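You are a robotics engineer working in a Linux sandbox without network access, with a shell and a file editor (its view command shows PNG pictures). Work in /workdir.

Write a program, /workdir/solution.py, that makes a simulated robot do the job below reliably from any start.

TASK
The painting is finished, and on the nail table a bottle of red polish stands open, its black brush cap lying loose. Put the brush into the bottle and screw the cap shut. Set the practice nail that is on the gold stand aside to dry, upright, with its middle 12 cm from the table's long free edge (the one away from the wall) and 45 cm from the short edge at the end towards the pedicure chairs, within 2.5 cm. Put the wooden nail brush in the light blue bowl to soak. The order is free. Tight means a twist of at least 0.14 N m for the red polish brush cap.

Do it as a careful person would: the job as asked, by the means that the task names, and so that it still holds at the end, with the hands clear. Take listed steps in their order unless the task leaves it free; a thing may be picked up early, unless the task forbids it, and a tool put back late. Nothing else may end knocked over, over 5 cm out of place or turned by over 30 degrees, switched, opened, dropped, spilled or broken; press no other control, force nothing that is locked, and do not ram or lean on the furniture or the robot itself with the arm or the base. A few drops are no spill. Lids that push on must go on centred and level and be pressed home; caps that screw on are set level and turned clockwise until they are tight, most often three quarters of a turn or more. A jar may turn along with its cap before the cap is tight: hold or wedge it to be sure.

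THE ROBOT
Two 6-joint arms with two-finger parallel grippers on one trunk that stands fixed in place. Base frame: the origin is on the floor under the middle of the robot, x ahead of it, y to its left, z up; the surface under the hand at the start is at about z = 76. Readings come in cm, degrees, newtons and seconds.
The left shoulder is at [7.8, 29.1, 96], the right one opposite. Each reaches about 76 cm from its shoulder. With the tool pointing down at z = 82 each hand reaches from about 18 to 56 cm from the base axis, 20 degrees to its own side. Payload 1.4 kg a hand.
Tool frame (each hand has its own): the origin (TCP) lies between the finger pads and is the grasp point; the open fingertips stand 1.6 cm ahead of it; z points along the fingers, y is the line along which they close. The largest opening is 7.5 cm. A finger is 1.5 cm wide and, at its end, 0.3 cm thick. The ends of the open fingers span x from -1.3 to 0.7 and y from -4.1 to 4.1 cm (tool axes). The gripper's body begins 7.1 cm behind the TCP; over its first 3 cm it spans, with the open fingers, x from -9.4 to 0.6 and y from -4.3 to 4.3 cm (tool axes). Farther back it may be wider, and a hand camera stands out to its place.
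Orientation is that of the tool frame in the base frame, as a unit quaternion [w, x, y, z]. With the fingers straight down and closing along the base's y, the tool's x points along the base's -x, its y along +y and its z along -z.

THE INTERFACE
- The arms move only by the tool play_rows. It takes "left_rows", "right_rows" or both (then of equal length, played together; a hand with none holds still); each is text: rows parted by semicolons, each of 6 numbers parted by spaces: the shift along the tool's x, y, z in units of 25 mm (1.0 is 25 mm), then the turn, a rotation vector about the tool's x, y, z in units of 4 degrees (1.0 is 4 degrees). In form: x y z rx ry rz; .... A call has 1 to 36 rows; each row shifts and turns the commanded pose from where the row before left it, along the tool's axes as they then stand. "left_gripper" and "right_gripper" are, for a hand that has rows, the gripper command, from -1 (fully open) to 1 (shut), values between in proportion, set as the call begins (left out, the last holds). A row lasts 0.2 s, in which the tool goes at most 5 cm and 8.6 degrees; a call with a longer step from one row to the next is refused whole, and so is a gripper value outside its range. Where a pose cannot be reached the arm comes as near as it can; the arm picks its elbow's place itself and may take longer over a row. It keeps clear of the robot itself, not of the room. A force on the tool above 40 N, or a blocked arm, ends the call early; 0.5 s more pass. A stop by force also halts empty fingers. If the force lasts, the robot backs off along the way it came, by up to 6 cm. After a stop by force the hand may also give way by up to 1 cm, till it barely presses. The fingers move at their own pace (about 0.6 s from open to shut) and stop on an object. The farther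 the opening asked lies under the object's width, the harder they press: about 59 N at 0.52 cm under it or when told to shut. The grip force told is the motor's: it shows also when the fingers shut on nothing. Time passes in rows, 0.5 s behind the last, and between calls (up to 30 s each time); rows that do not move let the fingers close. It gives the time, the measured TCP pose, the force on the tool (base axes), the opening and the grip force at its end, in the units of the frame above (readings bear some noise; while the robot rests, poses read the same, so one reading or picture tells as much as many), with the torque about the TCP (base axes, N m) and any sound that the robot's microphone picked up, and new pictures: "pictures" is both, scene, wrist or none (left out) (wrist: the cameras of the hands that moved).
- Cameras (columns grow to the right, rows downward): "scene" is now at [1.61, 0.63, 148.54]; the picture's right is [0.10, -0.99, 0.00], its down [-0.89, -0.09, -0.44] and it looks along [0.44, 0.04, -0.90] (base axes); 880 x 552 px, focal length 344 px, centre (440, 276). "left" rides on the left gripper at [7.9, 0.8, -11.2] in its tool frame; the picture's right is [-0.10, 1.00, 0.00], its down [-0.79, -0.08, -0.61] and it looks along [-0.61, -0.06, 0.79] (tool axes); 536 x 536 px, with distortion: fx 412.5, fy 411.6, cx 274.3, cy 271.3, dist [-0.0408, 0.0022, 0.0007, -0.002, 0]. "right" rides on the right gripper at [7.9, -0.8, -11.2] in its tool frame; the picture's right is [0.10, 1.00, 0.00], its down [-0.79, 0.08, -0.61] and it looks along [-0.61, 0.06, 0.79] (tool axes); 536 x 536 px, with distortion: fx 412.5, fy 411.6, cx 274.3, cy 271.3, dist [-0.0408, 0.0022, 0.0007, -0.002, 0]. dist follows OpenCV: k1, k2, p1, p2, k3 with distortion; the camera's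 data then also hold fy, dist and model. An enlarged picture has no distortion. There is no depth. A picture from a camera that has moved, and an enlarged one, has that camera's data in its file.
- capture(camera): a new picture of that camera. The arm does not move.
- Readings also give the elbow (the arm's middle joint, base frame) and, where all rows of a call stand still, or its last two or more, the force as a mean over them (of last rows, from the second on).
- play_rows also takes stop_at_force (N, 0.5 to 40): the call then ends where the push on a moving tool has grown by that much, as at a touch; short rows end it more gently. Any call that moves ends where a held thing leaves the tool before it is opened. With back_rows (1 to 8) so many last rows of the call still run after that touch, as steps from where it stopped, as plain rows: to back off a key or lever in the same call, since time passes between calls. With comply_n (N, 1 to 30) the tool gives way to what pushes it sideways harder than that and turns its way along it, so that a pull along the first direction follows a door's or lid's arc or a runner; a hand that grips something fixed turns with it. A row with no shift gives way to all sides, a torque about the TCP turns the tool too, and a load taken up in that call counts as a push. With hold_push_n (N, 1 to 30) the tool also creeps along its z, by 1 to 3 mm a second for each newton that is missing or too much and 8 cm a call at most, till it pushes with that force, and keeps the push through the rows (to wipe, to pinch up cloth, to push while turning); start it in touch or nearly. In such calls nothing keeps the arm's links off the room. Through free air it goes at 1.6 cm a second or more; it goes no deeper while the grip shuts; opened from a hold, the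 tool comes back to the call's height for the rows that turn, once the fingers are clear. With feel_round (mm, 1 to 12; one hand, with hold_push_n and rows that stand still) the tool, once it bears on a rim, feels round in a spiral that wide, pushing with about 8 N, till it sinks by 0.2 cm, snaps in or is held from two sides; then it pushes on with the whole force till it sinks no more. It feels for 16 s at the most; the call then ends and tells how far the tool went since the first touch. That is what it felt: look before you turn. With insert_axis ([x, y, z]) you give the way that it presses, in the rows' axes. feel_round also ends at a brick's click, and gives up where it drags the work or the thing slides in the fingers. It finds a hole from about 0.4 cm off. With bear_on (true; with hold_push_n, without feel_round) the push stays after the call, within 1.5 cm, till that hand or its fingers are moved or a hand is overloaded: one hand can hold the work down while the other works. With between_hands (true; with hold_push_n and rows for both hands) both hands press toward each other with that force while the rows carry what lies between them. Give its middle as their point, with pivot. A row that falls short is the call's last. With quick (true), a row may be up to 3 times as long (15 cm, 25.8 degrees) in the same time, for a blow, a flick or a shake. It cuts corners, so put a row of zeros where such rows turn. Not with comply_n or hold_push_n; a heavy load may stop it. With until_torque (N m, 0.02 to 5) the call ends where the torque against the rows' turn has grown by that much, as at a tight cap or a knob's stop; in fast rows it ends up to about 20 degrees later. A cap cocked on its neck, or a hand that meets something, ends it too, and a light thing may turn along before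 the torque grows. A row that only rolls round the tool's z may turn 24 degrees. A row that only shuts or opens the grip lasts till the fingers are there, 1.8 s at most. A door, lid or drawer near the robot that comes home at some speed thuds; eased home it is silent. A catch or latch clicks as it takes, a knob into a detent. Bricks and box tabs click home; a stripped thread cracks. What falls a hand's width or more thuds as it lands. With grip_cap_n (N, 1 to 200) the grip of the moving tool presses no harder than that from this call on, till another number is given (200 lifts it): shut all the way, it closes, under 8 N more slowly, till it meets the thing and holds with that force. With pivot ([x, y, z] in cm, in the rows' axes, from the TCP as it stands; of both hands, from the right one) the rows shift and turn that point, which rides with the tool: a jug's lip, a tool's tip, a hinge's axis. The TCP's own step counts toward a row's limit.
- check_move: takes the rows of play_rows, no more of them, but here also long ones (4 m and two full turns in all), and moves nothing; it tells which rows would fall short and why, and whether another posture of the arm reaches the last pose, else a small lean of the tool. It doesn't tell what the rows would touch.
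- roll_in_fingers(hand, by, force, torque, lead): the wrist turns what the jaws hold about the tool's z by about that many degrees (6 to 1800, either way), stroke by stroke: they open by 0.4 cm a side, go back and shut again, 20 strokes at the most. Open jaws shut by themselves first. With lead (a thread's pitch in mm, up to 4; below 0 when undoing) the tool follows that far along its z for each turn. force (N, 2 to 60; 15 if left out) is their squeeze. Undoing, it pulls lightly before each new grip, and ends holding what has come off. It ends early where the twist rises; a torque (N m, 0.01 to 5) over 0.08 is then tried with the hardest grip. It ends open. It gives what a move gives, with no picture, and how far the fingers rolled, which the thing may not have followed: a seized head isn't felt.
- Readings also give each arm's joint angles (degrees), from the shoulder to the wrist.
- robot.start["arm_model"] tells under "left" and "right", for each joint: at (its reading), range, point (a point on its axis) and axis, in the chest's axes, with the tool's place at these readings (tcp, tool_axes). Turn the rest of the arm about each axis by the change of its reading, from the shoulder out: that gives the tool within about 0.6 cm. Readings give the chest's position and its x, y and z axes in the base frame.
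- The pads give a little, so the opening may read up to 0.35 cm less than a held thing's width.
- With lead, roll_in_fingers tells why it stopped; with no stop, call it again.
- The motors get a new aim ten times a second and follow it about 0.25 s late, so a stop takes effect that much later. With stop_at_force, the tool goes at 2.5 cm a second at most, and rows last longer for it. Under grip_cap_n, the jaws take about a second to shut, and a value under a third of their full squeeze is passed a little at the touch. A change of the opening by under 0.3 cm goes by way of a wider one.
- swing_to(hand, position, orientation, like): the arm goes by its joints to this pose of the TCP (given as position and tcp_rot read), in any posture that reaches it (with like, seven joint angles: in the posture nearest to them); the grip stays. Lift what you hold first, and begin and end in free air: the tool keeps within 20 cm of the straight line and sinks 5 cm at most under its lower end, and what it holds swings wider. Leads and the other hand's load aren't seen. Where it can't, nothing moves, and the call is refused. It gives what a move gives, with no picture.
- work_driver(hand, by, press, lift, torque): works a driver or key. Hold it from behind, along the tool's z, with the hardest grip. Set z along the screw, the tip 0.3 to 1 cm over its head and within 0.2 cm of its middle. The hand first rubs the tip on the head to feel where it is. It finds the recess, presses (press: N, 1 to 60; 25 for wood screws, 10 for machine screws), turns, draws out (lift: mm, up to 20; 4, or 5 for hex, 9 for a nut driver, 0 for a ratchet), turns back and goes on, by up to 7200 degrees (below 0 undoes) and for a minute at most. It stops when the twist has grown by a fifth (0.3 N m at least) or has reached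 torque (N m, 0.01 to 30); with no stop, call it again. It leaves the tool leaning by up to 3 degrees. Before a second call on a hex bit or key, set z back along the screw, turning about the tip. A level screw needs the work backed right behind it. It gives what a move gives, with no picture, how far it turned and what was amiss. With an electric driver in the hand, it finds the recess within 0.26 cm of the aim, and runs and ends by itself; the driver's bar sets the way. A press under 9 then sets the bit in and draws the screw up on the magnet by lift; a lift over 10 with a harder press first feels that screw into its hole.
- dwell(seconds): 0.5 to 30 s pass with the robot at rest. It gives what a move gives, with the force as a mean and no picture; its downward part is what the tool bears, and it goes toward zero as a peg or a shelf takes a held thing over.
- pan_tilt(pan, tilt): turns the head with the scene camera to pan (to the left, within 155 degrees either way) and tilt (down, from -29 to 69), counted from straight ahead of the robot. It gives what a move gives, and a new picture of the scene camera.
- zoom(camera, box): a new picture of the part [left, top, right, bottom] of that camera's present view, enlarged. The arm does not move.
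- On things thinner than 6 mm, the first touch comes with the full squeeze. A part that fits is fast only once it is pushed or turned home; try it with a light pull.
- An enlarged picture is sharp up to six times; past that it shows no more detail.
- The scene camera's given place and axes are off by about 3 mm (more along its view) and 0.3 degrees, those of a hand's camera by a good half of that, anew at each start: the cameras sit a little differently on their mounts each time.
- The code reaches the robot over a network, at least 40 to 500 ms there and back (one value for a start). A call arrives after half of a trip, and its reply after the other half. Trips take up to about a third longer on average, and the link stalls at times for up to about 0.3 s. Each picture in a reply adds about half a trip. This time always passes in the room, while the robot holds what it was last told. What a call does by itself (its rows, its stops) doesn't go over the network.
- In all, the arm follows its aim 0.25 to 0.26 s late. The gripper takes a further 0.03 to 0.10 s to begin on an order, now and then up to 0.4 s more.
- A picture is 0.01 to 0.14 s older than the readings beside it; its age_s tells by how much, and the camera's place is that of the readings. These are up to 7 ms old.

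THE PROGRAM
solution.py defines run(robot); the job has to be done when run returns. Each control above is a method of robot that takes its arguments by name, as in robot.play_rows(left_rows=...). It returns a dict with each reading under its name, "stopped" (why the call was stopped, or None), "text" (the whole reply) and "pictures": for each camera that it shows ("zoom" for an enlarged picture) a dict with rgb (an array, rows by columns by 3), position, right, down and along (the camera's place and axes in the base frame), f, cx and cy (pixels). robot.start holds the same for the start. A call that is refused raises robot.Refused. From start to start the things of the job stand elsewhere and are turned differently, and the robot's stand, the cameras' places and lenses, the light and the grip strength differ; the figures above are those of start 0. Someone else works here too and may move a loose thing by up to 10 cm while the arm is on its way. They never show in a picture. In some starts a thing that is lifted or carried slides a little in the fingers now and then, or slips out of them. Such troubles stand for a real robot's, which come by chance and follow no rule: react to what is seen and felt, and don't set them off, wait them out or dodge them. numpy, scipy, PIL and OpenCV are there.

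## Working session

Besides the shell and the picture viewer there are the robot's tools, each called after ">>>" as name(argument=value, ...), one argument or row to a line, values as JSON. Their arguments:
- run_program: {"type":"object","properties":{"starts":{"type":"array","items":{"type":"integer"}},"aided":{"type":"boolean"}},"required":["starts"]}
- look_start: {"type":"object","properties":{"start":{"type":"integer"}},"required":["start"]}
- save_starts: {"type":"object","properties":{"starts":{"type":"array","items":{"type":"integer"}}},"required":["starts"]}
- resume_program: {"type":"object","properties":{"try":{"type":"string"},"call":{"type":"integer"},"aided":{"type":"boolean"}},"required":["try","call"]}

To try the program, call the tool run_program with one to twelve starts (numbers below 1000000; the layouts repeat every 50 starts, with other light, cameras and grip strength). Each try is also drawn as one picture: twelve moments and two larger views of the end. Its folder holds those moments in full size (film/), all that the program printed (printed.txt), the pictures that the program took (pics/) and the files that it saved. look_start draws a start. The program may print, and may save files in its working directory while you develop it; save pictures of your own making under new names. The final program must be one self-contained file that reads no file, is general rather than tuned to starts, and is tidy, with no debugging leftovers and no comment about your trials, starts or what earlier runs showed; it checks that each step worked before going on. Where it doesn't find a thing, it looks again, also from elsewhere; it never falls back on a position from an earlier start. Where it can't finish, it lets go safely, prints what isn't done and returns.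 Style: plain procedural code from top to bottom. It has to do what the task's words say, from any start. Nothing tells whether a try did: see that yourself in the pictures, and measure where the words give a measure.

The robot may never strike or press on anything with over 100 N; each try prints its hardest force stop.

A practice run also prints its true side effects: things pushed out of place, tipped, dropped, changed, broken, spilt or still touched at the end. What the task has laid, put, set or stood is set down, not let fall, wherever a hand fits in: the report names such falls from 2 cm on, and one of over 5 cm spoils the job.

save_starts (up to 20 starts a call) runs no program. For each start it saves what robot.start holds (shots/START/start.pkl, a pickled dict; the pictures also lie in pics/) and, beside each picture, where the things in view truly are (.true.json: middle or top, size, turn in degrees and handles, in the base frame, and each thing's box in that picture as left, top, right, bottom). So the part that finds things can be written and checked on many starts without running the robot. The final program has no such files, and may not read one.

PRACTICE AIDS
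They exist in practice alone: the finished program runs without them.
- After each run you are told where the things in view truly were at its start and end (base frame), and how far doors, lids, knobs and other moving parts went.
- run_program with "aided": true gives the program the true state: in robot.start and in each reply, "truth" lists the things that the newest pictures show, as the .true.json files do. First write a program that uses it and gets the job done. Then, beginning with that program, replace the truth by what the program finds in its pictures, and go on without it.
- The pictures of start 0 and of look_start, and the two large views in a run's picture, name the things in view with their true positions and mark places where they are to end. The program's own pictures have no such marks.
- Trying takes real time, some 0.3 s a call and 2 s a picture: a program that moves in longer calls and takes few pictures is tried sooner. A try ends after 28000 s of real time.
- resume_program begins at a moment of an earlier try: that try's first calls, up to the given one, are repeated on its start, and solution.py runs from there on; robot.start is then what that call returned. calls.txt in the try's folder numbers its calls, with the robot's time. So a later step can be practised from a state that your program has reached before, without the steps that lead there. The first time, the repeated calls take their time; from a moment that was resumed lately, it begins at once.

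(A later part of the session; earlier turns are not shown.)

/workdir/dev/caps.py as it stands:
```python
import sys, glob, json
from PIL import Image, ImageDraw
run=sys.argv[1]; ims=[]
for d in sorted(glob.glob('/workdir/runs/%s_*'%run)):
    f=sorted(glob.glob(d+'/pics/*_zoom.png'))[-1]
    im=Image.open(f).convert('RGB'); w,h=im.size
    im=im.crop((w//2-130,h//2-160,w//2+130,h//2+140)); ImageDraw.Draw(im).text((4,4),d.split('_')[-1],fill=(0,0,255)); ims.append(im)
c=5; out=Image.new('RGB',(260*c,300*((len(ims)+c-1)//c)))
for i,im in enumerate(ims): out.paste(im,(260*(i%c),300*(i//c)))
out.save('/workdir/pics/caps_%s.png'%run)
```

```bash
cd /workdir && cat src/c_see.py src/d_map.py src/dbg.py; cat dev/sm.sh; cat dev/final.sh
```

```text
# ---------------------------------------------------------------- shapes and colours of the things

def rings(*profile):
    """Points of a solid of revolution about z, from (radius, height) pairs."""
    return np.vstack([radius * heading(np.arange(0.0, 360, 10)) + height * UP for radius, height in profile])


def rounded_block(length, width, *profile):
    """Points of a block with rounded corners, from (inset, height) pairs."""
    corner = rings(*[(1.25 - inset, height) for inset, height in profile])[::3]
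    return np.vstack([corner + [a * (length / 2 - 1.25), b * (width / 2 - 1.25), 0] for a in (-1, 1) for b in (-1, 1)])


NECK_TOP, CAP_SEAT, STEM_LENGTH, CAP_SLANT = 4.9, 4.35, 3.2, 5.0
POLISH = rings((1.44, 2.4))
POLISH_BODY = rings((1.6, 0.15), (1.6, 2.05), (1.44, 2.25))
CAP_BODY = rings((1.08, 0), (1.08, 1.15), (0.85, 3.45), (0.7, 3.6))
CAP_STEM = rings((0.12, 0), (0.12, -1.8))
CAP_BRISTLES = rings((0.15, -1.8), (0.25, -2.75), (0.2, -STEM_LENGTH))
BOTTLE_BODY = rings((1.72, 0), (1.72, 3.2))
BOWL_WALL = rings((3.5, 0), (6.4, 2.0), (7.1, 5.6), (6.2, 5.6))
# A thing's convex parts: colour, points, and the shares of the outline and of the inside that usually show it.
# Its origin is under its middle; the cap's is in its opening.
PARTS = {
    "pink bottle": [("pink", POLISH, 0.4, 0.4)],
    "coral bottle": [("coral", POLISH, 0.4, 0.4)],
    "capped bottle": [("black", CAP_BODY + 4.2 * UP, 0.7, 0.4), ("red", POLISH, 0.2, 0.25)],
    "bottle": [("red", POLISH, 0.55, 0.4), ("dark", rings((0.76, 4.85)), 0.7, 0.1)],
    "cap": [("black", CAP_BODY, 0.7, 0.4), ("reddish", CAP_BRISTLES, 0.7, 0.3)],
    "stand": [("gold", rings((1.82, 0), (1.84, 0.45), (1.7, 0.6)), 0.6, 0.4)],
    "brush": [("wood", rounded_block(9.5, 3.6, (0.2, 1.4), (0, 1.8), (0, 2.9), (0.45, 3.4)), 0.6, 0.4)],
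    "bowl": [("blue", rings((6.95, 5.5)), 0.7, 0.4)],
}
SHUT_BOTTLES = {"capped bottle", "pink bottle", "coral bottle"}
BOTTLES = SHUT_BOTTLES | {"bottle"}
# Convex solids that hold each thing whole, for keeping clear of it.
SOLIDS = {
    "bottle": [BOTTLE_BODY, rings((0.8, 3.2), (0.8, NECK_TOP))],
    "cap": [CAP_BODY, CAP_STEM, CAP_BRISTLES],
    "stand": [rings((1.9, 0), (1.9, 0.6)), rings((1.2, 0.6), (1.2, 2.7))],
    "brush": [rounded_block(9.5, 3.6, (0, 0), (0, 3.4))],
    "bowl": [BOWL_WALL],
    **dict.fromkeys(SHUT_BOTTLES, [BOTTLE_BODY, rings((1.1, 3.2), (1.1, 7.8))]),
}


def resting_pose(name, x, y, yaw=0.0):
    """The pose of a thing at rest on the table; the cap lies with its brush towards yaw."""
    if name == "cap":
        return spun(pose_at([x, y, TABLE_Z + 1.19], turn([0, -90 - CAP_SLANT, 0])), yaw)
    return pose_at([x, y, TABLE_Z], turn(yaw * UP))


def log_colours(picture):
    """Red and blue against green, and brightness, as logarithms."""
    level = np.log(cv2.GaussianBlur(picture["rgb"].astype(np.float32), (0, 0), 0.8) + 8)
    return np.stack([level[..., 0] - level[..., 1], level[..., 2] - level[..., 1], level.max(2)], -1)


def common_tint(colours, start=None):
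    """The colour that most of the brighter ones among these share, or the like one nearest to start."""
    colours = colours[colours[:, 2] >= np.percentile(colours[:, 2], 95) - 0.5]
    if start is None:
        counts, reds, blues = np.histogram2d(colours[:, 0], colours[:, 1], 50, [[-0.4, 0.6], [-0.7, 0.3]])
        i, j = np.unravel_index(ndimage.uniform_filter(counts, 3).argmax(), counts.shape)
        start = [reds[i] + 0.01, blues[j] + 0.01]
    tint = np.r_[start[:2], np.median(colours[:, 2])]
    for _ in range(2):
        near = np.linalg.norm(colours[:, :2] - tint[:2], axis=1) < 0.04
        if near.sum() > 30:
            tint = np.median(colours[near], 0)
    return tint


def tinted(world, camera, picture):
    """The picture with its colours told against the table top's, which takes out light and colour cast."""
    colours = log_colours(picture)
    if camera not in world["tints"]:
        rows, columns = np.indices(colours.shape[:2])[:, ::6, ::6].reshape(2, -1)
        ground = on_table(picture, np.c_[columns, rows])
        near = np.hypot(*ground[:, :2].T) < 80 if world["table"] is None else table_margin(world, ground) > 0
        world["tints"][camera] = common_tint(colours[rows[near], columns[near]])
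    colours -= common_tint(colours[::4, ::4].reshape(-1, 3), world["tints"][camera])
    clipped = (picture["rgb"][..., 0] > 248) & (picture["rgb"][..., 2] < 240)
    colours[clipped, 0] = np.maximum(colours[clipped, 0], 0)
    return {**picture, "colours": colours}


def paint(picture, colour):
    """How surely each pixel has this colour: above zero inside, below zero outside."""
    if colour not in picture:
        red, blue, light = np.moveaxis(picture["colours"], 2, 0)
        tests = {
            "table": lambda: [0.045 - abs(red), 0.05 - abs(blue + 0.01), (light + 0.65) / 3],
            "towel": lambda: [red - 0.01, 0.14 - red, -0.04 - blue, (light + 0.65) / 3],
            "red": lambda: [red - 0.33, 2 * (blue - 0.04 * red), 2 * (0.46 * red - blue)],
            "reddish": lambda: [red - 0.3],
            "pink": lambda: [red - 0.25, 2 * (blue - 0.48 * red)],
            "coral": lambda: [red - 0.36, 2 * (0.02 * red - blue), 2 * (blue + 0.4 * red)],
            "gold": lambda: [-0.3 - blue, -2 * red - blue, 4 * (red - 0.125)],
            "wood": lambda: [2 * (red - 0.09), -0.6 * red - blue, blue + 1.9 * red, 0.36 - red],
            "blue": lambda: [2 * (-0.08 - red), red + 0.32, blue - 0.02, 0.3 - blue, (light + 0.7) / 3],
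            "dark": lambda: [0.55 - np.exp(light), 0.5 - red],
            "black": lambda: [0.42 - np.exp(light), 0.3 - abs(red), blue + 0.2],
        }
        picture[colour] = np.min(tests[colour](), 0).astype(np.float32)
    return picture[colour]


def sample(image, pixels):
    return cv2.remap(image, pixels.astype(np.float32), None, cv2.INTER_LINEAR, borderMode=cv2.BORDER_REPLICATE)


def outline_edges(picture, colour, points, reach):
    """Probe round a convex part's outline for the edge of its colour, within reach cm.

    Gives the probes as blends of the points, their outward directions in cm per pixel,
    the pixels of the edge, and at which probes it was found."""
    pixels = project(picture, points)
    hull = cv2.convexHull(pixels.astype(np.float32), returnPoints=False)[:, 0]
    sides = pixels[np.roll(hull, -1)] - pixels[hull]
    arc = np.r_[0, np.cumsum(np.linalg.norm(sides, axis=1))]
    index, share = np.divmod(np.interp((np.arange(64) + 0.5) / 64 * arc[-1], arc, np.arange(len(arc))), 1)
    index = index.astype(int) % len(hull)
    blends = np.zeros((64, len(points)))
    blends[np.arange(64), hull[index]] = 1 - share
    blends[np.arange(64), np.roll(hull, -1)[index]] += share
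    outward = unit(sides[index][:, ::-1] * [1, -1] + 1e-9)
    scale = picture["f"] / max((points.mean(0) - picture["position"]) @ picture["along"], 1.0)
    steps = np.linspace(-1, 1, 41) * max(reach * scale, 2.5)
    probes = blends @ pixels
    values = sample(paint(picture, colour), probes[:, None] + steps[:, None] * outward[:, None])
    crossing = (values[:, :-1] > 0) & (values[:, 1:] <= 0)
    at = steps[:-1] + (steps[1] - steps[0]) * values[:, :-1] / np.maximum(values[:, :-1] - values[:, 1:], 1e-6)
    at = np.where(crossing, at, 1e4)
    nearest = at[np.arange(64), abs(at).argmin(1)]
    return blends, outward / scale, probes + nearest[:, None] * outward, crossing.any(1) & in_frame(picture, probes)


def fit_outline(pictures, parts, pose_of, start, leeway, reaches=(1.0, 0.6, 0.3, 0.2, 0.15)):
    """Adjust the numbers of a pose until the parts' outlines lie on the pictures' colour edges.

    Gives the numbers, and for each picture and part the share of its outline that was found."""
    start = np.array(start, float)
    numbers = start.copy()
    for reach in reaches:
        probes = [(picture, points, outline_edges(picture, colour, placed(points, pose_of(numbers)), reach))
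                  for picture in pictures for colour, points, *_ in parts]

        def misses(trial):
            pose = pose_of(trial)
            return [((project(picture, blends[found] @ placed(points, pose)) - edge[found]) * outward[found]).sum(1)
                    for picture, points, (blends, outward, edge, found) in probes]

        miss = np.concatenate(misses(numbers))
        slopes = np.stack([(np.concatenate(misses(numbers + 0.02 * step)) - miss) / 0.02
                           for step in np.eye(len(numbers))], 1)
        prior = np.diag((0.15 / np.array(leeway, float)) ** 2)
        change = np.zeros(len(numbers))
        for _ in range(5):
            weighted = slopes.T / (1 + ((miss + slopes @ change) / (0.25 * reach)) ** 2)
            change = np.linalg.solve(weighted @ slopes + prior, prior @ (start - numbers) - weighted @ miss)
        numbers = numbers + change
    shares = [(abs(miss) < 0.8 * reaches[-1]).sum() / 64 for miss in misses(numbers)]
    return numbers, np.reshape(shares, (len(pictures), len(parts)))


def silhouette(picture, solids, grow=0.0):
    mask = np.zeros(picture["rgb"].shape[:2], np.uint8)
    for points in solids:
        depths = (points - picture["position"]) @ picture["along"]
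        if depths.min() > 1:
            hull = cv2.convexHull(np.round(project(picture, points)).astype(np.int32))
            cv2.fillConvexPoly(mask, hull, 1)
            cv2.polylines(mask, [hull], True, 1, 1 + int(2 * grow * picture["f"] / depths.mean()))
    return mask > 0


def fit_resting(picture, name, place):
    """Fit a thing that rests near a place (x, y, yaw); gives the place and each part's fit, about 1 at best."""
    parts = PARTS[name]
    size = 2.0 if name == "bowl" else 1.3 if name == "brush" else 1.0
    place, shares = fit_outline([picture], parts, lambda numbers: resting_pose(name, *numbers), place, [3, 3, 40],
                                size * np.array([1.5, 1.0, 0.6, 0.3, 0.2, 0.15]))
    fits = []
    for share, (colour, points, usual_share, usual_fill) in zip(shares[0], parts):
        inside = silhouette(picture, [placed(points, resting_pose(name, *place))])
        fill = (paint(picture, colour)[inside] > 0).sum() / max(inside.sum(), 1)
        fits.append(share / usual_share * min(1.0, fill / usual_fill))
        note("    part", name, colour, place, share, fill, level=3)  # DEBUG
    return place, fits


def blobs(picture, colour, height, least, most):
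    """Patches of a colour whose areas lie between these bounds, each as points at this height."""
    _, labels, stats, _ = cv2.connectedComponentsWithStats((paint(picture, colour) > 0).astype(np.uint8))
    found = []
    for label in 1 + np.flatnonzero(stats[1:, 4] > 12):
        left, top, width, rows, area = stats[label]
        pixels = np.argwhere(labels[top:top + rows, left:left + width] == label)[::1 + area // 400, ::-1]
        points = on_table(picture, pixels + [left, top], height)
        if least < area * ((points.mean(0) - picture["position"]) @ picture["along"] / picture["f"]) ** 2 < most:
            found.append(points)
    return found


def first_guesses(picture, name):
    if name == "cap":
        stems = [stem.mean(0) for stem in blobs(picture, "reddish", 1.3, 0.25, 14)]
        bodies = [body.mean(0) for body in blobs(picture, "black", 1.1, 3, 22)]
        return [[*(body + 1.75 * unit(stem - body))[:2], bearing(stem - body)]
                for body in bodies for stem in stems if 2 < np.linalg.norm(stem - body) < 7]
    height, least, most = {"stand": (0.4, 1.5, 16), "brush": (2.6, 10, 55), "bowl": (5.5, 25, 260),
                           "capped bottle": (6.1, 3, 14)}.get(name, (1.8, 2.5, 16))
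    guesses = []
    for points in blobs(picture, PARTS[name][0][0], height, least, most):
        along = np.linalg.eigh(np.cov(points[:, :2].T))[1][:, 1]
        guesses.append([*points.mean(0)[:2], bearing(along) if name == "brush" else 0.0])
    return guesses


def find_thing(world, pictures, name):
    """The place (x, y, yaw) where a thing fits best in these pictures, or None, and how well its parts fit there."""
    finds = []
    for picture in pictures:
        eye = picture["position"]
        decoys = np.reshape([place for other, place in world["things"].items() if other in SHUT_BOTTLES], (-1, 3))
        if name == "cap":  # a shut bottle's cap looks like one that lies farther along the line of sight
            decoys = decoys + (decoys - eye) * 3.4 / (eye[2] - TABLE_Z - CAP_SEAT)
        fitted = [fit_resting(picture, name, guess) for guess in np.array(first_guesses(picture, name))
                  if table_margin(world, guess) > -1 and np.hypot(*guess[:2]) < 90
                  and distance(guess, eye) < 1.5 * (eye[2] - TABLE_Z)]
        finds += [(place, fits) for place, fits in fitted if (distance(decoys, place) > 2.6).all()]
    return max(finds, key=lambda found: min(found[1]) + np.mean(found[1]), default=(None, [0.0]))


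# ---------------------------------------------------------------- the table

def table_margin(world, points):
    """How far inside the table's edges points lie."""
    table = world["table"]
    local = (points[..., :2] - table["corner"]) @ table["axes"]
    return np.minimum(local, table["size"] - local).min(-1)


def fit_table(pictures):
    """The table top as a corner, two axes and a size.

    The corner joins the free long edge and the short edge towards the pedicure chairs, which is the
    left one for someone who faces the wall. The axes run from it to the wall and along the free edge."""
    corner, shape, scale = np.array([-50.0, -160.0]), (600, 960), 3
    top = np.zeros(shape, bool)
    for picture in pictures:
        pixels = project(picture, grid_points(corner, shape, scale))
        top |= in_frame(picture, pixels) & (sample(paint(picture, "table"), pixels) > 0)
    labels, count = ndimage.label(ndimage.binary_opening(top, iterations=2))
    if not count:
        return None
    top = labels == 1 + np.bincount(labels.ravel())[1:].argmax()
    points = corner + np.argwhere(top & ~ndimage.binary_erosion(top)) / scale
    box = cv2.boxPoints(cv2.minAreaRect(points.astype(np.float32)))
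    inward = unit(min(box[1] - box[0], box[2] - box[1], key=np.linalg.norm))
    inward = inward * np.sign(inward @ box.mean(0))
    for band in (4.0, 1.5, 1.0):
        depth = points @ inward
        edge = points[depth < np.percentile(depth, 1) + band]
        across = np.linalg.eigh(np.cov(edge.T))[1][:, 0]
        inward = across * np.sign(across @ inward)
    axes = np.array([inward, [inward[1], -inward[0]]]).T
    local = points @ axes
    eye = pictures[0]["position"]
    front = np.median(edge @ inward)
    front += (front - eye[:2] @ inward) * TOP_THICKNESS / (eye[2] - TABLE_Z)  # the edge's face shows below it
    start = np.array([front, np.sort(local[:, 1])[15]])
    return {"corner": axes @ start, "axes": axes, "size": local.max(0) - start}


# ---------------------------------------------------------------- what is in the way

CELL, MAP_CORNER, MAP_SHAPE, MAP_LEVELS = 0.5, np.array([-40.0, -115.0]), (270, 460), 36
PLATE, PLATE_HEIGHT = np.array([[-8, -41], [-8, 41], [16, 41], [16, -41]]), 13.5  # the arms stand on it
# A finger's cross-sections in the tool frame: z, its least x, and its thickness.
FINGER = np.array([(-7.1, -9.6, 2.8), (-5.7, -9.6, 2.6), (-4, -5.2, 2.3),
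                   (-2, -3.5, 1.5), (0, -2, 0.75), (1.6, -0.7, 0.3)])


def cell_of(points):
    return np.clip(np.round((points[..., :2] - MAP_CORNER) / CELL), 0, np.array(MAP_SHAPE) - 1).astype(np.int32)


def solids_of(name, place):
    return [placed(points, resting_pose(name, *place)) for points in SOLIDS[name]]


def clutter_heights(world, views):
    """How high anything but the known things may stand on each cell, judged by what it hides of the table."""
    ground = grid_points(MAP_CORNER, MAP_SHAPE, 1 / CELL)
    known = [points for name, place in world["things"].items() for points in solids_of(name, place)]
    known.append(np.c_[PLATE, np.full(4, TABLE_Z + PLATE_HEIGHT)])
    masks = []
    for view in views:
        hidden = (paint(view, "table") < 0) & (paint(view, "towel") < 0) & ~silhouette(view, known, 0.7)
        masks.append(ndimage.binary_opening(ndimage.binary_closing(hidden), iterations=2).astype(np.float32))
    heights, blocked = np.zeros(MAP_SHAPE), table_margin(world, ground) > 1.5
    for level in range(28):
        for view, mask in zip(views, masks):
            blocked &= sample(mask, project(view, ground + level * CELL * UP)) > 0.5
        heights += CELL * blocked
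    labels, count = ndimage.label(heights > 0)
    index = np.arange(count + 1)
    areas = ndimage.sum(heights > 0, labels, index) * CELL ** 2
    eye = views[0]["position"]
    steepness = (eye[2] - TABLE_Z) / np.maximum(np.linalg.norm(ground[..., :2] - eye[:2], axis=2), 1)
    tallest = np.clip(ndimage.maximum(heights, labels, index)[labels] - 2.5 * steepness, 2.8, 11)
    return np.clip(heights + 1, 2.8, tallest) * (areas[labels] > 3)


def footprint(points):
    mask = np.zeros(MAP_SHAPE, np.uint8)
    return cv2.fillConvexPoly(mask, cv2.convexHull(np.ascontiguousarray(cell_of(points)[:, ::-1])), 1) > 0


def free_space(world, *leave_out):
    """For each level and cell, how far it is to the nearest thing but those named."""
    things = {name: place for name, place in world["things"].items() if name not in leave_out}
    heights = np.maximum(world["clutter"], (PLATE_HEIGHT + 1.5) * footprint(PLATE))
    for name in things.keys() - {"bowl"}:
        for points in solids_of(name, things[name]):
            heights = np.maximum(heights, (points[:, 2].max() - TABLE_Z) * footprint(points))
    levels = CELL * np.arange(MAP_LEVELS)[:, None, None]
    free = heights <= levels
    if "bowl" in things:
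        radii = distance(grid_points(MAP_CORNER, MAP_SHAPE, 1 / CELL), things["bowl"])
        free &= (radii > np.interp(levels, [0, 2, 5.5, 6], [4.5, 6.4, 7.0, 0])) | ((radii < 5.6) & (levels > 1))
    aside = np.array([cv2.distanceTransform(level.astype(np.uint8), cv2.DIST_L2, 5) for level in free])
    aside = CELL * aside.clip(0, 40)
    space = aside.copy()
    for above in range(1, 8):
        space[above:] = np.minimum(space[above:], np.hypot(aside[:-above], above * CELL))
    return space - CELL / 2


def clearance(space, points):
    """The least distance of each set of points from the things on the table."""
    cells = cell_of(points)
    levels = np.clip(np.round((points[..., 2] - TABLE_Z) / CELL), 0, MAP_LEVELS - 1).astype(int)
    return space[levels, cells[..., 0], cells[..., 1]].min(-1)


def box_points(x, y, z, step=1.5):
    spans = [np.linspace(a, b, int(np.ceil(abs(b - a) / step)) + 1) for a, b in (x, y, z)]
    points = np.stack(np.meshgrid(*spans), -1).reshape(-1, 3)
    return points[((points == points.min(0)) | (points == points.max(0))).any(1)]


def skin_points(name):
    """Points all over a thing, in its own frame."""
    skins = []
    for points in SOLIDS[name]:
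        widest = points[np.hypot(*points[:, :2].T).argmax(), 2]
        outline = points[points[:, 2] == widest][::2] * [1, 1, 0]
        outline = np.vstack([outline * [share, 1, 1] for share in ((1, 0.6, 0.2) if name == "brush" else (1,))])
        skins += [outline + height * UP for height in np.linspace(points[:, 2].min(), points[:, 2].max(), 3)]
    return np.vstack(skins)


def hand_points(hand, width):
    """Points on the fingers, the gripper's body, its camera and the wrist, in the tool frame."""
    camera = 0.85 * SIDE[hand]
    parts = [box_points((-9.6, 0.6), (-4.5, 4.5), (-10.1, -7.1), 2.3),
             box_points((7.3, 10.1), (camera - 1.4, camera + 1.4), (-13.7, -10.9)),
             box_points((1, 6), (camera, camera), (-12.4, -12.4)),
             rings((3.3, -13), (5, -16), (5, -20))[::3] - [CRANK, 0, 0]]
    for z in (-8.8, -7.1, -5.7, -4, -2.6, -1.3, 0, 0.8, 1.6):
        least, thick = np.interp(z, FINGER[:, 0], FINGER[:, 1]), np.interp(z, FINGER[:, 0], FINGER[:, 2])
        parts += [box_points((least, 0.7), (side * width / 2, side * (width / 2 + thick)), (z, z)) for side in (1, -1)]
    return np.vstack(parts)


def hand_cloud(hand, poses, points):
    """Where points of the tool frame lie at these poses, along with the motor that juts out from the wrist."""
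    _, pivots, hinges = forward(hand, inverse(hand, poses)[0])
    across, outward = hinges[:, 3], SIDE[hand] * hinges[:, 4]
    motor = pose_at(pivots[:, 4], np.stack([across, np.cross(outward, across), outward], -1))
    return np.concatenate([placed(points, poses), placed(rings((3.8, 4), (3.8, 7), (3.8, 9.8))[::3], motor)], 1)


import pickle, time
LEVEL = 1
def _f(a):
    if isinstance(a, np.ndarray): return np.array2string(a, precision=2, suppress_small=True, max_line_width=300, separator=' ').replace('  ', ' ').replace('  ', ' ').replace('[ ', '[').replace(' ]', ']')
    if isinstance(a, (float, np.floating)): return '%.2f' % a
    return str(a)
def note(*a, level=1):
    with open('log.txt' if level <= LEVEL else 'more.txt', 'a') as f: f.write(' '.join(_f(x) for x in a) + '\n')
    if level <= LEVEL: note(*a, level=9)
def _slim(o):
    if isinstance(o, dict): return {k: _slim(v) for k, v in o.items() if k != 'robot' and not (isinstance(v, np.ndarray) and v.dtype == np.float32 and v.ndim == 2)}
    if isinstance(o, tuple): return tuple(_slim(v) for v in o)
    if isinstance(o, np.ndarray) and o.dtype == np.float32: return o.astype(np.float16)
    return o
def keep(name, obj):
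    pickle.dump(_slim(obj), open(name + '.pkl', 'wb'))
def trace(world, hand, touching, path):
    with open('trace.txt', 'a') as f: f.write(' '.join('%.3f' % v for v in [SIDE[hand], touching, bool(world[hand].get('load')), abs(path[-1] - path[0]).max(), *read_joints(world, hand), *world[hand]['aim'], *world[hand]['drag']]) + '\n')
def save_world(world):
    keep('world%03d' % world['reply']['time_s'], world)
NM={'bottle':'red polish','cap':'red polish brush cap','stand':'practice nail on the gold stand','brush':'nail brush','bowl':'soak bowl'}
def truth_of(world, hand, *names):
    if 'truth' not in world['robot'].start: return None
    t = {x['name']: x for x in world['robot'].capture(camera=hand).get('truth', [])}
    return [(*t[NM[n]]['centre'], t[NM[n]]['yaw'], t[NM[n]]['tilt']) if NM[n] in t else None for n in names]
def state(world, h, tag, start):
    r = world['reply']; p = true_pose(world, h); o = truth_of(world, h, 'bottle', 'cap')
    rel = wrap(o[1][3] - o[0][3]) if o and None not in o else None
    tilt = np.degrees((p[:3, :3] @ start[:3, :3].T)[:2, 2])
    note(' ', tag, origin(p) - origin(start), tilt.round(1), np.array(r[h + '_contact_force']), r[h + '_ft_torque'][2], 'w', r[h + '_grip_width'], o and o[0], o and o[1] and o[1][2], 'rel', rel, level=2); world['rel'] = (rel, o and o[0], o and o[1] and o[1][2])


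def miss_of(world, hand, pose):
    o = truth_of(world, hand, 'cap', 'bottle')
    if not o or None in o: return o
    d = np.array(o[0][:3]) - o[1][:3]
    return 'true depth %.2f side %.2f z %.1f tilts %s %s' % (d @ heading(bearing(pose[:3, 2])), d[:2] @ pose[:2, 1], o[0][2], o[0][4], o[1][4])
#!/bin/bash
cd /workdir; for d in runs/$1*; do echo "== ${d#runs/} dabs $(grep -c '  dab' $d/more.txt) sights $(grep -c ' sight' $d/more.txt) stages $(grep -c '^survey' $d/more.txt) free twist max $(grep '^ stroke' $d/more.txt | awk '$2<325' | sed 's/.*\[//; s/\]//' | tr ' ' '\n' | sort -g | tail -1)"; grep -E "SETBACK|firm|room|${2:-XXX}" $d/log.txt | cut -c1-150; done
#!/bin/bash
cd /workdir; cat src/a_head.py $(ls src/[b-z]_*.py) | grep -v '# DEBUG' > solution.py; python3 -m py_compile solution.py
awk 'length > 120 {print FILENAME": "FNR": "length}' solution.py
```

```bash
cd /workdir && grep -n -B6 -A22 "STOP" runs/053_start1069/log.txt | cut -c1-260 | head -90; cat dev/ed.py
```

```text
6-look right 15 15 119.00 [0.11 0.09 0.04 0.13 -0.18 -0.02] [-0.3 0.14 -0.1 -0.5 1.72 0.46]
7-look right 6 4 26.09 [0.08 0.01 -0.22 -0.11 0.25 0.06] [-0.34 0.07 -0.5 -0.9 2.09 0.23]
8-look right 12 9 68.85 [-0.11 -0.06 0. -0.27 0.03 0.13] [-0.57 0.29 -0.3 0.14 2.14 0.71]
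9-plan cap inf 11.89 [inf 5.9] [inf 1.77]
10- relay right [180. -15. -12. 0.] [30. -30. 77.19] 3.79
11-look right 2 2 13.57 [-0.16 -0.08 -0. -0.08 0.05 -0.11] [-0.68 0.54 -0.19 0.88 1.68 0.99]
12:STOP right None ["right hand out of reach, approached as far as the arm can: row 6 (row 6: the arm would meet the robot's body; short by 0.3 cm and 0.0 degrees)"] [-53.5 8.5 138.2 45.1 75.5 83.9]
13-SETBACK 115.50 the right arm stopped short (out of reach)
14-survey missing []
15-plan cap inf 12.50 [inf 6.5] [inf 1.78]
16- relay right [180. 0. -12. 0.] [30. -30. 77.19] 3.80
17-  again cap [0.03 -0.17 1.2] [1.09 1.36]
18- grip cap 2.06 [-0.12 -0.06 -0.11] [-0.5, 1.1, 2.0]
19-  travel right 2.00 2.00
20-look right 8 8 62.39 [0.02 -0.04 -0. -0.02 -0.01 -0.08] [-0.3 -0.07 -0.13 -1.03 1.72 0.35]
21- down [-0.06 0.01 0.07]
22-survey | cap [29.8 -29.8] [1.38 1.27] missing []
23- direct cap right [180. -33. 0. 0.] 3.83
24-look right 6 6 46.32 [0.11 -0.04 0.02 -0.04 -0.07 0.12] [0.07 -0.02 0.11 -1.03 1.27 0.63]
25-look right 5 5 38.13 [0.03 0.1 -0.01 -0.05 -0. 0.1] [0.04 0.07 0.1 -1.07 1.28 0.72]
26-  again cap [0.05 0. -0.65] [1.41 1.34]
27- grip cap 2.05 [-0.27 -0.06 -0.28] [-2.2, -0.7, 2.0]
28-look right 4 4 31.52 [0.02 -0.07 0.02 0.01 0.02 0.01] [0.06 -0.02 0.13 -1.05 1.29 0.7]
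29- in hand [-0.18 -0.05 -0.23 -0.3 0.74 0.63] [0.56 0.92] tilt 96.56 None
30-look right 4 4 26.02 [-0.15 -0.18 0.15 -0.14 0.66 0.18] [-0.21 -0.25 0.32 -1.48 1.76 0.09]
31-look right 4 4 30.65 [-0.03 -0.1 0.03 0.01 -0.05 0.05] [-0.25 -0.35 0.34 -1.47 1.7 0.13]
32- in hand [0.09 0.12 -0.01 -0.12 0.73 0.14] [0.59 0.91] tilt 0.62 None
33-look right 4 4 33.08 [-0. -0.03 -0.01 0.01 -0.03 0.05] [-0.25 -0.38 0.34 -1.46 1.67 0.18]
34- sight [0.01 -0.03 0.04] [0.72] [-1.91 5.1 8.31]
--
65-look right 7 6 46.07 [0. -0. 0.02 0.01 -0.04 0.03] [-0.21 -0.42 -0.27 -1.56 1.45 0.19]
66-  again capped bottle [-0.38 0.08 6.97] [1.03 3.83]
67- grip capped bottle 3.28 [-0.01 -0.01 -0.28] [-0.1, 0.4, 3.0]
68-  travel right 2.00 2.00
69-look right 5 5 38.78 [0.02 0.15 -0. 0.03 0.04 0.02] [-0.41 0.32 -0.38 -0.16 2.08 0.13]
70- down [1.3 -0.31 1.69]
71:STOP right None ["right hand out of reach, approached as far as the arm can: row 1 (row 1: the arm can't take that pose from this posture; short by 0.0 cm and 4.0 degrees)"] [-18.8 10.1 144. -7.8 87. -2.7]
72-SETBACK 661.10 the right arm stopped short (out of reach)
73-  travel right 2.00 2.00
74-look right 4 4 30.67 [0.04 -0.11 0.04 0. -0.02 -0.04] [-0.17 -0.5 -0.25 -1.55 1.48 0.12]
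75- down [-0.15 0.08 -0.05]
76-survey | capped bottle [35.8 -19.2] [1.03 2.58] missing []
77-plan brush 11.62 12.55 [inf 3.39] [inf 4.04]
78- direct brush right [15. 45. 0. 0.] 11.62
79-look right 9 2 13.89 [-0. 0.01 -0.01 -0.03 0.05 0.02] [-0.35 -0.38 -0.26 -1.52 2.04 0.12]
80-look right 4 3 22.25 [0.02 0.08 0.05 0.03 -0.01 0.06] [-0.37 -0.29 -0.2 -1.48 2.04 0.18]
81-  again brush [-0.01 0.02 1.47] [1.51]
82- grip brush 3.58 [-0.07 -0.19 -0.43] [4.5, 1.4, 0.4]
83-  travel right 7.50 7.50
84:STOP right stopped in row 13 (right hand): the held thing left the tool; the commanded pose is now the measured one [] [7.3 46.4 71.7 40.2 126.1 52.1]
85-SETBACK 742.60 the right arm stopped short (stopped in row 13 (right hand): the held thing left the tool)
86-survey | brush [59.5 -28.8] [0.96] missing []
87-plan brush 9.22 11.78 [inf 2.73] [inf 4.04]
88- direct brush right [0. 28. 0. 0.] 9.22
89-look right 6 3 14.30 [-0.67 -0.11 -0.3 0.1 0.12 0.] [-1.12 -0.36 -0.56 -0.98 2.25 0.33]
90-look right 3 2 12.23 [0.29 0.06 0.06 0.02 0.02 0.03] [-0.69 -0.26 -0.42 -0.98 2.25 0.4]
91-  again brush [-0.42 0.12 -4.8] [0.78]
92- grip brush 3.34 [-0.17 0.04 -0.5] [-0.9, -0.4, 2.3]
93-  travel right 7.50 7.96
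94-look right 6 5 28.08 [-0.03 0.08 -0.14 0.28 0.08 0.12] [0.41 1.1 -0.32 2.12 0.56 0.79]
95- down [0.14 0.03 0.26]
96-survey | brush [6.3 -51.9] [0.89] missing []
97- direct stand right [0. 0. 0. 0.] 3.17
98-look right 11 11 87.62 [0.02 -0.01 -0.01 0.01 -0.02 -0.1] [-0.45 0.43 -0.15 -0.05 2.07 0.47]
99-look right 6 6 47.54 [0. 0.01 0.02 0. -0.01 0.01] [-0.42 0.47 -0.16 -0.05 2.11 0.51]
100-  again stand [0. 0.03 -0.86] [1.35]
101- grip stand 3.65 [-0.06 0.03 -0.22] [1.1, -0.2, 4.8]
102-  travel right 2.00 2.00
103-look right 2 2 14.92 [0.06 -0.09 -0.02 -0.02 0.01 -0.04] [-0.13 -0.36 -0.16 -1.48 1.34 0.52]
104- down [0.04 -0.03 0.23]
105-survey | stand [42.1 -14.3] [1.35] missing []
106- direct capped bottle right [0. 28. 0. 0.] 3.65
def sub(p,*pairs):
    p='/workdir/src/'+p; s=open(p).read()
    for a,b in zip(pairs[::2],pairs[1::2]):
        assert s.count(a)==1,(p,s.count(a),a)
        s=s.replace(a,b)
    open(p,'w').write(s)
def fn(p,name,new):
    import re
    p='/workdir/src/'+p; s=open(p).read()
    m=re.search(r'^def %s\(.*?(?=\n\n\n|\Z)'%name,s,re.S|re.M); assert m,name
    s=s[:m.start()]+new.strip('\n')+s[m.end():] if new else s[:m.start()]+s[m.end()+3:]
    open(p,'w').write(s)
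```

```bash
cd /workdir && python3 dev/caps.py 053 2>&1 | tail -3; grep -h STOP runs/04[6-9]*/log.txt runs/05*/log.txt | cut -c1-330
```

```text
STOP left stopped in row 9 (left hand): the held thing left the tool; the commanded pose is now the measured one [] [8.1 38.8 88.7 16.4 61.8 -32.2]
STOP right stopped in row 8 (right hand): the held thing left the tool; the commanded pose is now the measured one [] [36.7 51.1 79. 38. 137.4 79.9]
STOP left stopped in row 21 (left hand): the held thing left the tool; the commanded pose is now the measured one [] [21.9 34.2 97.6 6.6 75.9 -14.1]
STOP right stopped in row 11 (right hand): the held thing left the tool; the commanded pose is now the measured one [] [35.3 49.5 89.1 -9.9 97.6 4.2]
STOP right stopped in row 10 (right hand): the held thing left the tool; the commanded pose is now the measured one [] [11.8 54.5 54. 52.4 122.7 59.1]
STOP right stopped in row 10 (right hand): the held thing left the tool; the commanded pose is now the measured one [] [8. 50.3 60. 50.3 111.1 50.6]
STOP right stopped in row 13 (right hand): the held thing left the tool; the commanded pose is now the measured one [] [2.2 46.5 68.1 53.8 66.9 -57.1]
STOP right stopped in row 16 (right hand): the held thing left the tool; the commanded pose is now the measured one [] [-2.6 29.2 101.7 22. 71.5 -30.9]
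STOP right stopped in row 9 (right hand): the held thing left the tool; the commanded pose is now the measured one [] [6.8 60.1 43.4 65.5 66.3 -58.2]
STOP right stopped in row 9 (right hand): the held thing left the tool; the commanded pose is now the measured one [] [44.4 47.6 66.9 42.1 104.9 30.5]
STOP right stopped in row 15 (right hand): the held thing left the tool; the commanded pose is now the measured one [] [30.7 46.6 69.4 38.9 94.5 8.8]
STOP right stopped in row 9 (right hand): the held thing left the tool; the commanded pose is now the measured one [] [6.7 59.2 44.7 64.8 66.6 -57.9]
STOP right None ["right hand out of reach, approached as far as the arm can: row 4 (row 4: the arm would meet the robot's body; short by 1.0 cm and 0.0 degrees)"] [-103.7 -9.2 152.9 32.5 54.2 -80.3]
STOP right None ["right hand out of reach, approached as far as the arm can: row 2 (row 2: the arm would meet the robot's body; short by 0.4 cm and 0.0 degrees)"] [-54.6 13.3 121. 65.1 94. -11.4]
STOP right None ["right hand out of reach, approached as far as the arm can: row 3 (row 3: the arm would meet the robot's body; short by 1.2 cm and 0.0 degrees)"] [-50.4 10.3 123.9 64.3 96.3 -20.6]
STOP right stopped in row 7 (right hand): the held thing left the tool; the commanded pose is now the measured one [] [30. 54.8 79.5 -7.4 88. -1.9]
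STOP right None ["right hand out of reach, approached as far as the arm can: row 6 (row 6: the arm would meet the robot's body; short by 0.3 cm and 0.0 degrees)"] [-53.5 8.5 138.2 45.1 75.5 83.9]
STOP right None ["right hand out of reach, approached as far as the arm can: row 1 (row 1: the arm can't take that pose from this posture; short by 0.0 cm and 4.0 degrees)"] [-18.8 10.1 144. -7.8 87. -2.7]
STOP right stopped in row 13 (right hand): the held thing left the tool; the commanded pose is now the measured one [] [7.3 46.4 71.7 40.2 126.1 52.1]
STOP right stopped in row 9 (right hand): the held thing left the tool; the commanded pose is now the measured one [] [6.3 57. 47.6 63.3 66.7 -57.2]
STOP right stopped in row 2 (right hand): the force on the tool passed its limit at 40 N (the readings are from after the stop); the commanded pose is now the measured one [] [6.5 71.1 36.9 71. 62.4 -78.6]
STOP right None ["right hand out of reach, approached as far as the arm can: row 3 (row 3: the arm would meet the robot's body; short by 0.8 cm and 0.0 degrees)"] [-66. -0.6 148.1 41.5 128.7 94.4]
STOP right stopped in row 11 (right hand): the held thing left the tool; the commanded pose is now the measured one [] [33.6 46.8 97.8 -15.6 88.4 0.5]
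STOP right stopped in row 12 (right hand): the held thing left the tool; the commanded pose is now the measured one [] [45.9 39.4 81. 41.5 119.9 55.2]
```

View /workdir/pics/caps_053.png

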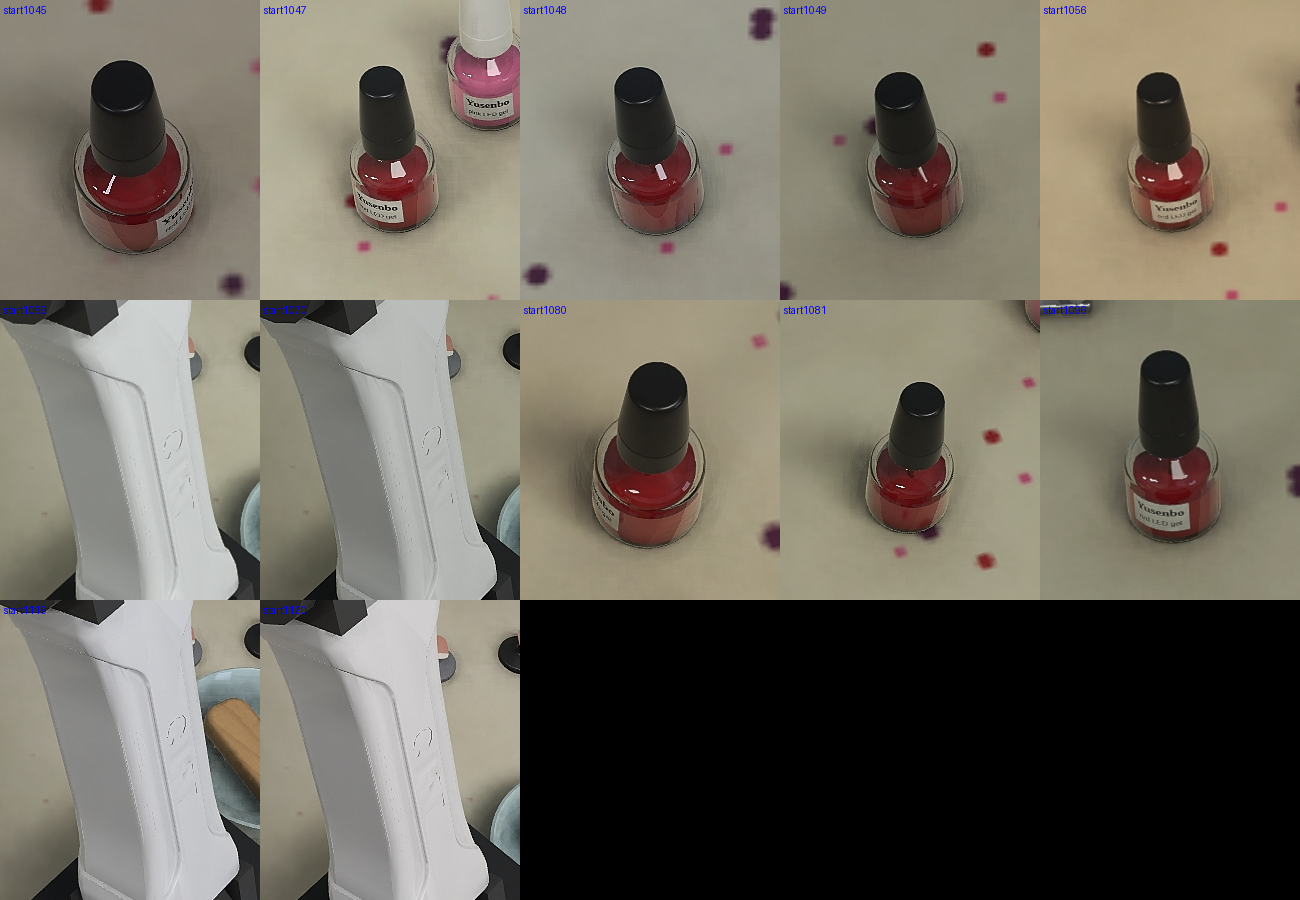

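```bash
cd /workdir && grep -n -B22 -A3 "STOP right None.*posture" runs/053_start1069/more.txt | cut -c1-240; grep -n "^-1.000 .* -18\.[0-9]* 10\.[0-9]* 14[34]" runs/053_start1069/trace.txt
```

```text
753-    part capped bottle red [38.01 -18.93 -6.23] 0.77 0.91
754-  again capped bottle [-0.38 0.08 6.97] [1.03 3.83]
755-   drive right [1. 1. 1. -1. 1. 1.] [-0.18 -0.13 0.13 -0.27 -0.07 -0.16] [-0.13 -0.04 0.4 -0.35 0. -0.34] [0.09 0.39 0.51 0.56 0.1 0.08]
756-  move right [38.01 -18.93 82.] [-0.06 0.11 -0.02]
757-   drive right [-0.92 1. 1. -1. 0.29 -0.72] [-0.09 0.19 -0.02 -0.14 -0.07 -0.07] [-0.25 -0.12 0.48 -0.51 -0.04 -0.43] [0.03 0.35 0.55 0.56 0.08 0.05]
758-  move right [38.01 -18.93 79.2] [-0.01 0.01 0.11]
759-   drive right [-1. 1. 1. -1. -0.43 -1.] [0.1 -0.11 0.05 0.09 -0.07 -0.08] [-0.3 -0.01 0.47 -0.6 -0.08 -0.47] [0.06 0.41 0.54 0.56 0.07 0.07]
760-  move right [38.01 -18.93 77.8] [0.03 -0.02 -0.04]
761- grip capped bottle 3.28 [-0.01 -0.01 -0.28] [-0.1, 0.4, 3.0]
762-  travel right 2.00 2.00
763-   drive right [-1. -1. 1. -1. -1. -1.] [-0.52 -0.19 -0.67 1.01 0. -0.53] [-0.3 -0.01 0.47 -0.6 -0.08 -0.47] [0.06 0.41 0.54 0.56 0.07 0.07]
764-   bare pink bottle 0.00
765-   bare coral bottle 0.00
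766-   bare stand 0.24
767-   bare brush 0.00
768-   bare bowl 0.21
769-look right 5 5 38.78 [0.02 0.15 -0. 0.03 0.04 0.02] [-0.41 0.32 -0.38 -0.16 2.08 0.13]
770-   drive right [-1. 1. -1. -1. -1. -1.] [0.26 0.57 -0.18 -0.2 0.56 0.08] [-0.61 -0.12 0.07 -0.18 -0.08 -0.79] [0.21 0.46 0.34 0.35 0.07 0.22]
771-  move right [35.06 -39.11 79.5] [-0.01 0.02 0.19]
772-   drive right [1. 1. 1. -1. 1. 0.25] [-0.03 2.81 0.59 0.01 0.36 0.09] [-0.46 0.23 -0.04 -0.29 0.26 -0.74] [0.14 0.64 0.4 0.41 0.06 0.2]
773-  move right [35.06 -39.11 77.8] [1.3 -0.31 1.69]
774- down [1.3 -0.31 1.69]
775:STOP right None ["right hand out of reach, approached as far as the arm can: row 1 (row 1: the arm can't take that pose from this posture; short by 0.0 cm and 4.0 degrees)"] [-18.8 10.1 144. -7.8 87. -2.7]
776-SETBACK 661.10 the right arm stopped short (out of reach)
777-  travel right 2.00 2.00
778-   drive right [1. -0.82 -0.98 0.24 1. 0.08] [0.51 -1.93 -4.43 7.21 -0.29 0.81] [-0.46 0.23 -0.04 -0.29 0.26 -0.74] [0.14 0.64 0.4 0.41 0.06 0.2]
188:-1.000 1.000 1.000 4.127 -18.600 10.500 144.200 -8.000 87.300 -2.800 -18.954 14.167 145.145 -8.689 87.976 -3.408 1.000 1.000 1.000 -1.000 1.000 0.248
```

```bash
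cd /workdir && ls runs/053_start1069 runs/053_start1069/film; grep -n -E " 6[4-6][0-9]\.[0-9]+" runs/053_start1069/calls.txt | cut -c1-200 | head -20; python3 - <<'E'
import pickle,glob,numpy as np
for f in sorted(glob.glob('runs/053_start1069/world*.pkl')):
    w=pickle.load(open(f,'rb'))
    print(f,{k:v[:2].round(1).tolist() for k,v in w['things'].items()})
E
```

```text
runs/053_start1069:
calls.txt
cap245.pkl
cap255.pkl
film
film.png
log.txt
more.txt
pics
printed.txt
sight255.pkl
sight268.pkl
sight296.pkl
sight435.pkl
solution.py
trace.txt
world105.pkl
world147.pkl
world219.pkl
world342.pkl
world406.pkl
world632.pkl
world716.pkl
world779.pkl
world857.pkl
world926.pkl
world988.pkl

runs/053_start1069/film:
00_0s.png
01_66s.png
02_172s.png
03_349s.png
04_418s.png
05_607s.png
06_691s.png
07_753s.png
08_816s.png
09_885s.png
10_938s.png
11_988s.png
345:345 640.2 s play_rows
346:346 641.8 s play_rows
347:347 642.1 s capture
348:348 642.6 s capture
349:349 644.6 s play_rows
350:350 644.9 s capture
351:351 645.4 s capture
352:352 646.6 s play_rows
353:353 647.8 s play_rows
354:354 649.4 s play_rows
355:355 651.6 s play_rows
356:356 655.8 s play_rows
357:357 656.0 s capture
358:358 656.5 s capture
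359:359 657.7 s play_rows
360:360 659.5 s play_rows
361:361 661.1 s play_rows
362:362 662.9 s dwell
363:363 664.5 s play_rows
364:364 665.5 s swing_to
runs/053_start1069/world105.pkl {'pink bottle': [41.6, -42.2], 'coral bottle': [41.0, -51.4], 'bottle': [34.7, -38.7], 'cap': [24.5, -38.9], 'stand': [28.8, -40.8], 'brush': [60.4, -22.1], 'bowl': [5.5, -51.1]}
runs/053_start1069/world147.pkl {'pink bottle': [41.7, -42.1], 'coral bottle': [41.0, -51.3], 'bottle': [34.7, -38.7], 'cap': [24.5, -38.9], 'stand': [28.8, -40.8], 'brush': [60.4, -22.1], 'bowl': [5.5, -51.1]}
runs/053_start1069/world219.pkl {'pink bottle': [41.7, -42.1], 'coral bottle': [41.0, -51.4], 'bottle': [34.7, -38.7], 'cap': [29.8, -29.8], 'stand': [28.8, -40.8], 'brush': [60.4, -22.1], 'bowl': [5.5, -51.1]}
runs/053_start1069/world342.pkl {'pink bottle': [41.6, -42.1], 'coral bottle': [41.0, -51.3], 'capped bottle': [35.1, -39.1], 'stand': [28.8, -40.8], 'brush': [60.4, -22.1], 'bowl': [5.5, -51.1]}
runs/053_start1069/world406.pkl {'pink bottle': [41.7, -42.1], 'coral bottle': [41.0, -51.3], 'capped bottle': [38.2, -19.0], 'stand': [28.8, -40.8], 'brush': [60.4, -22.1], 'bowl': [5.5, -51.1]}
runs/053_start1069/world632.pkl {'pink bottle': [41.7, -42.1], 'coral bottle': [41.0, -51.3], 'capped bottle': [38.4, -19.0], 'stand': [28.8, -40.8], 'brush': [60.4, -22.1], 'bowl': [5.5, -51.1]}
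runs/053_start1069/world716.pkl {'pink bottle': [41.7, -42.2], 'coral bottle': [41.0, -51.4], 'capped bottle': [35.8, -19.2], 'stand': [28.8, -40.8], 'brush': [60.4, -22.1], 'bowl': [5.5, -51.1]}
runs/053_start1069/world779.pkl {'pink bottle': [41.7, -42.1], 'coral bottle': [41.0, -51.4], 'capped bottle': [35.8, -19.2], 'stand': [28.8, -40.8], 'brush': [59.5, -28.8], 'bowl': [5.5, -51.1]}
runs/053_start1069/world857.pkl {'pink bottle': [41.7, -42.2], 'coral bottle': [41.0, -51.3], 'capped bottle': [35.8, -19.2], 'stand': [28.8, -40.8], 'brush': [6.3, -51.9], 'bowl': [5.6, -51.0]}
runs/053_start1069/world926.pkl {'pink bottle': [41.7, -42.1], 'coral bottle': [41.0, -51.4], 'capped bottle': [35.8, -19.2], 'stand': [42.1, -14.3], 'brush': [6.3, -51.9], 'bowl': [5.6, -51.0]}
runs/053_start1069/world988.pkl {'pink bottle': [41.6, -42.1], 'coral bottle': [41.0, -51.3], 'capped bottle': [35.4, -39.3], 'stand': [42.1, -14.3], 'brush': [6.3, -51.9], 'bowl': [5.6, -51.0]}
```

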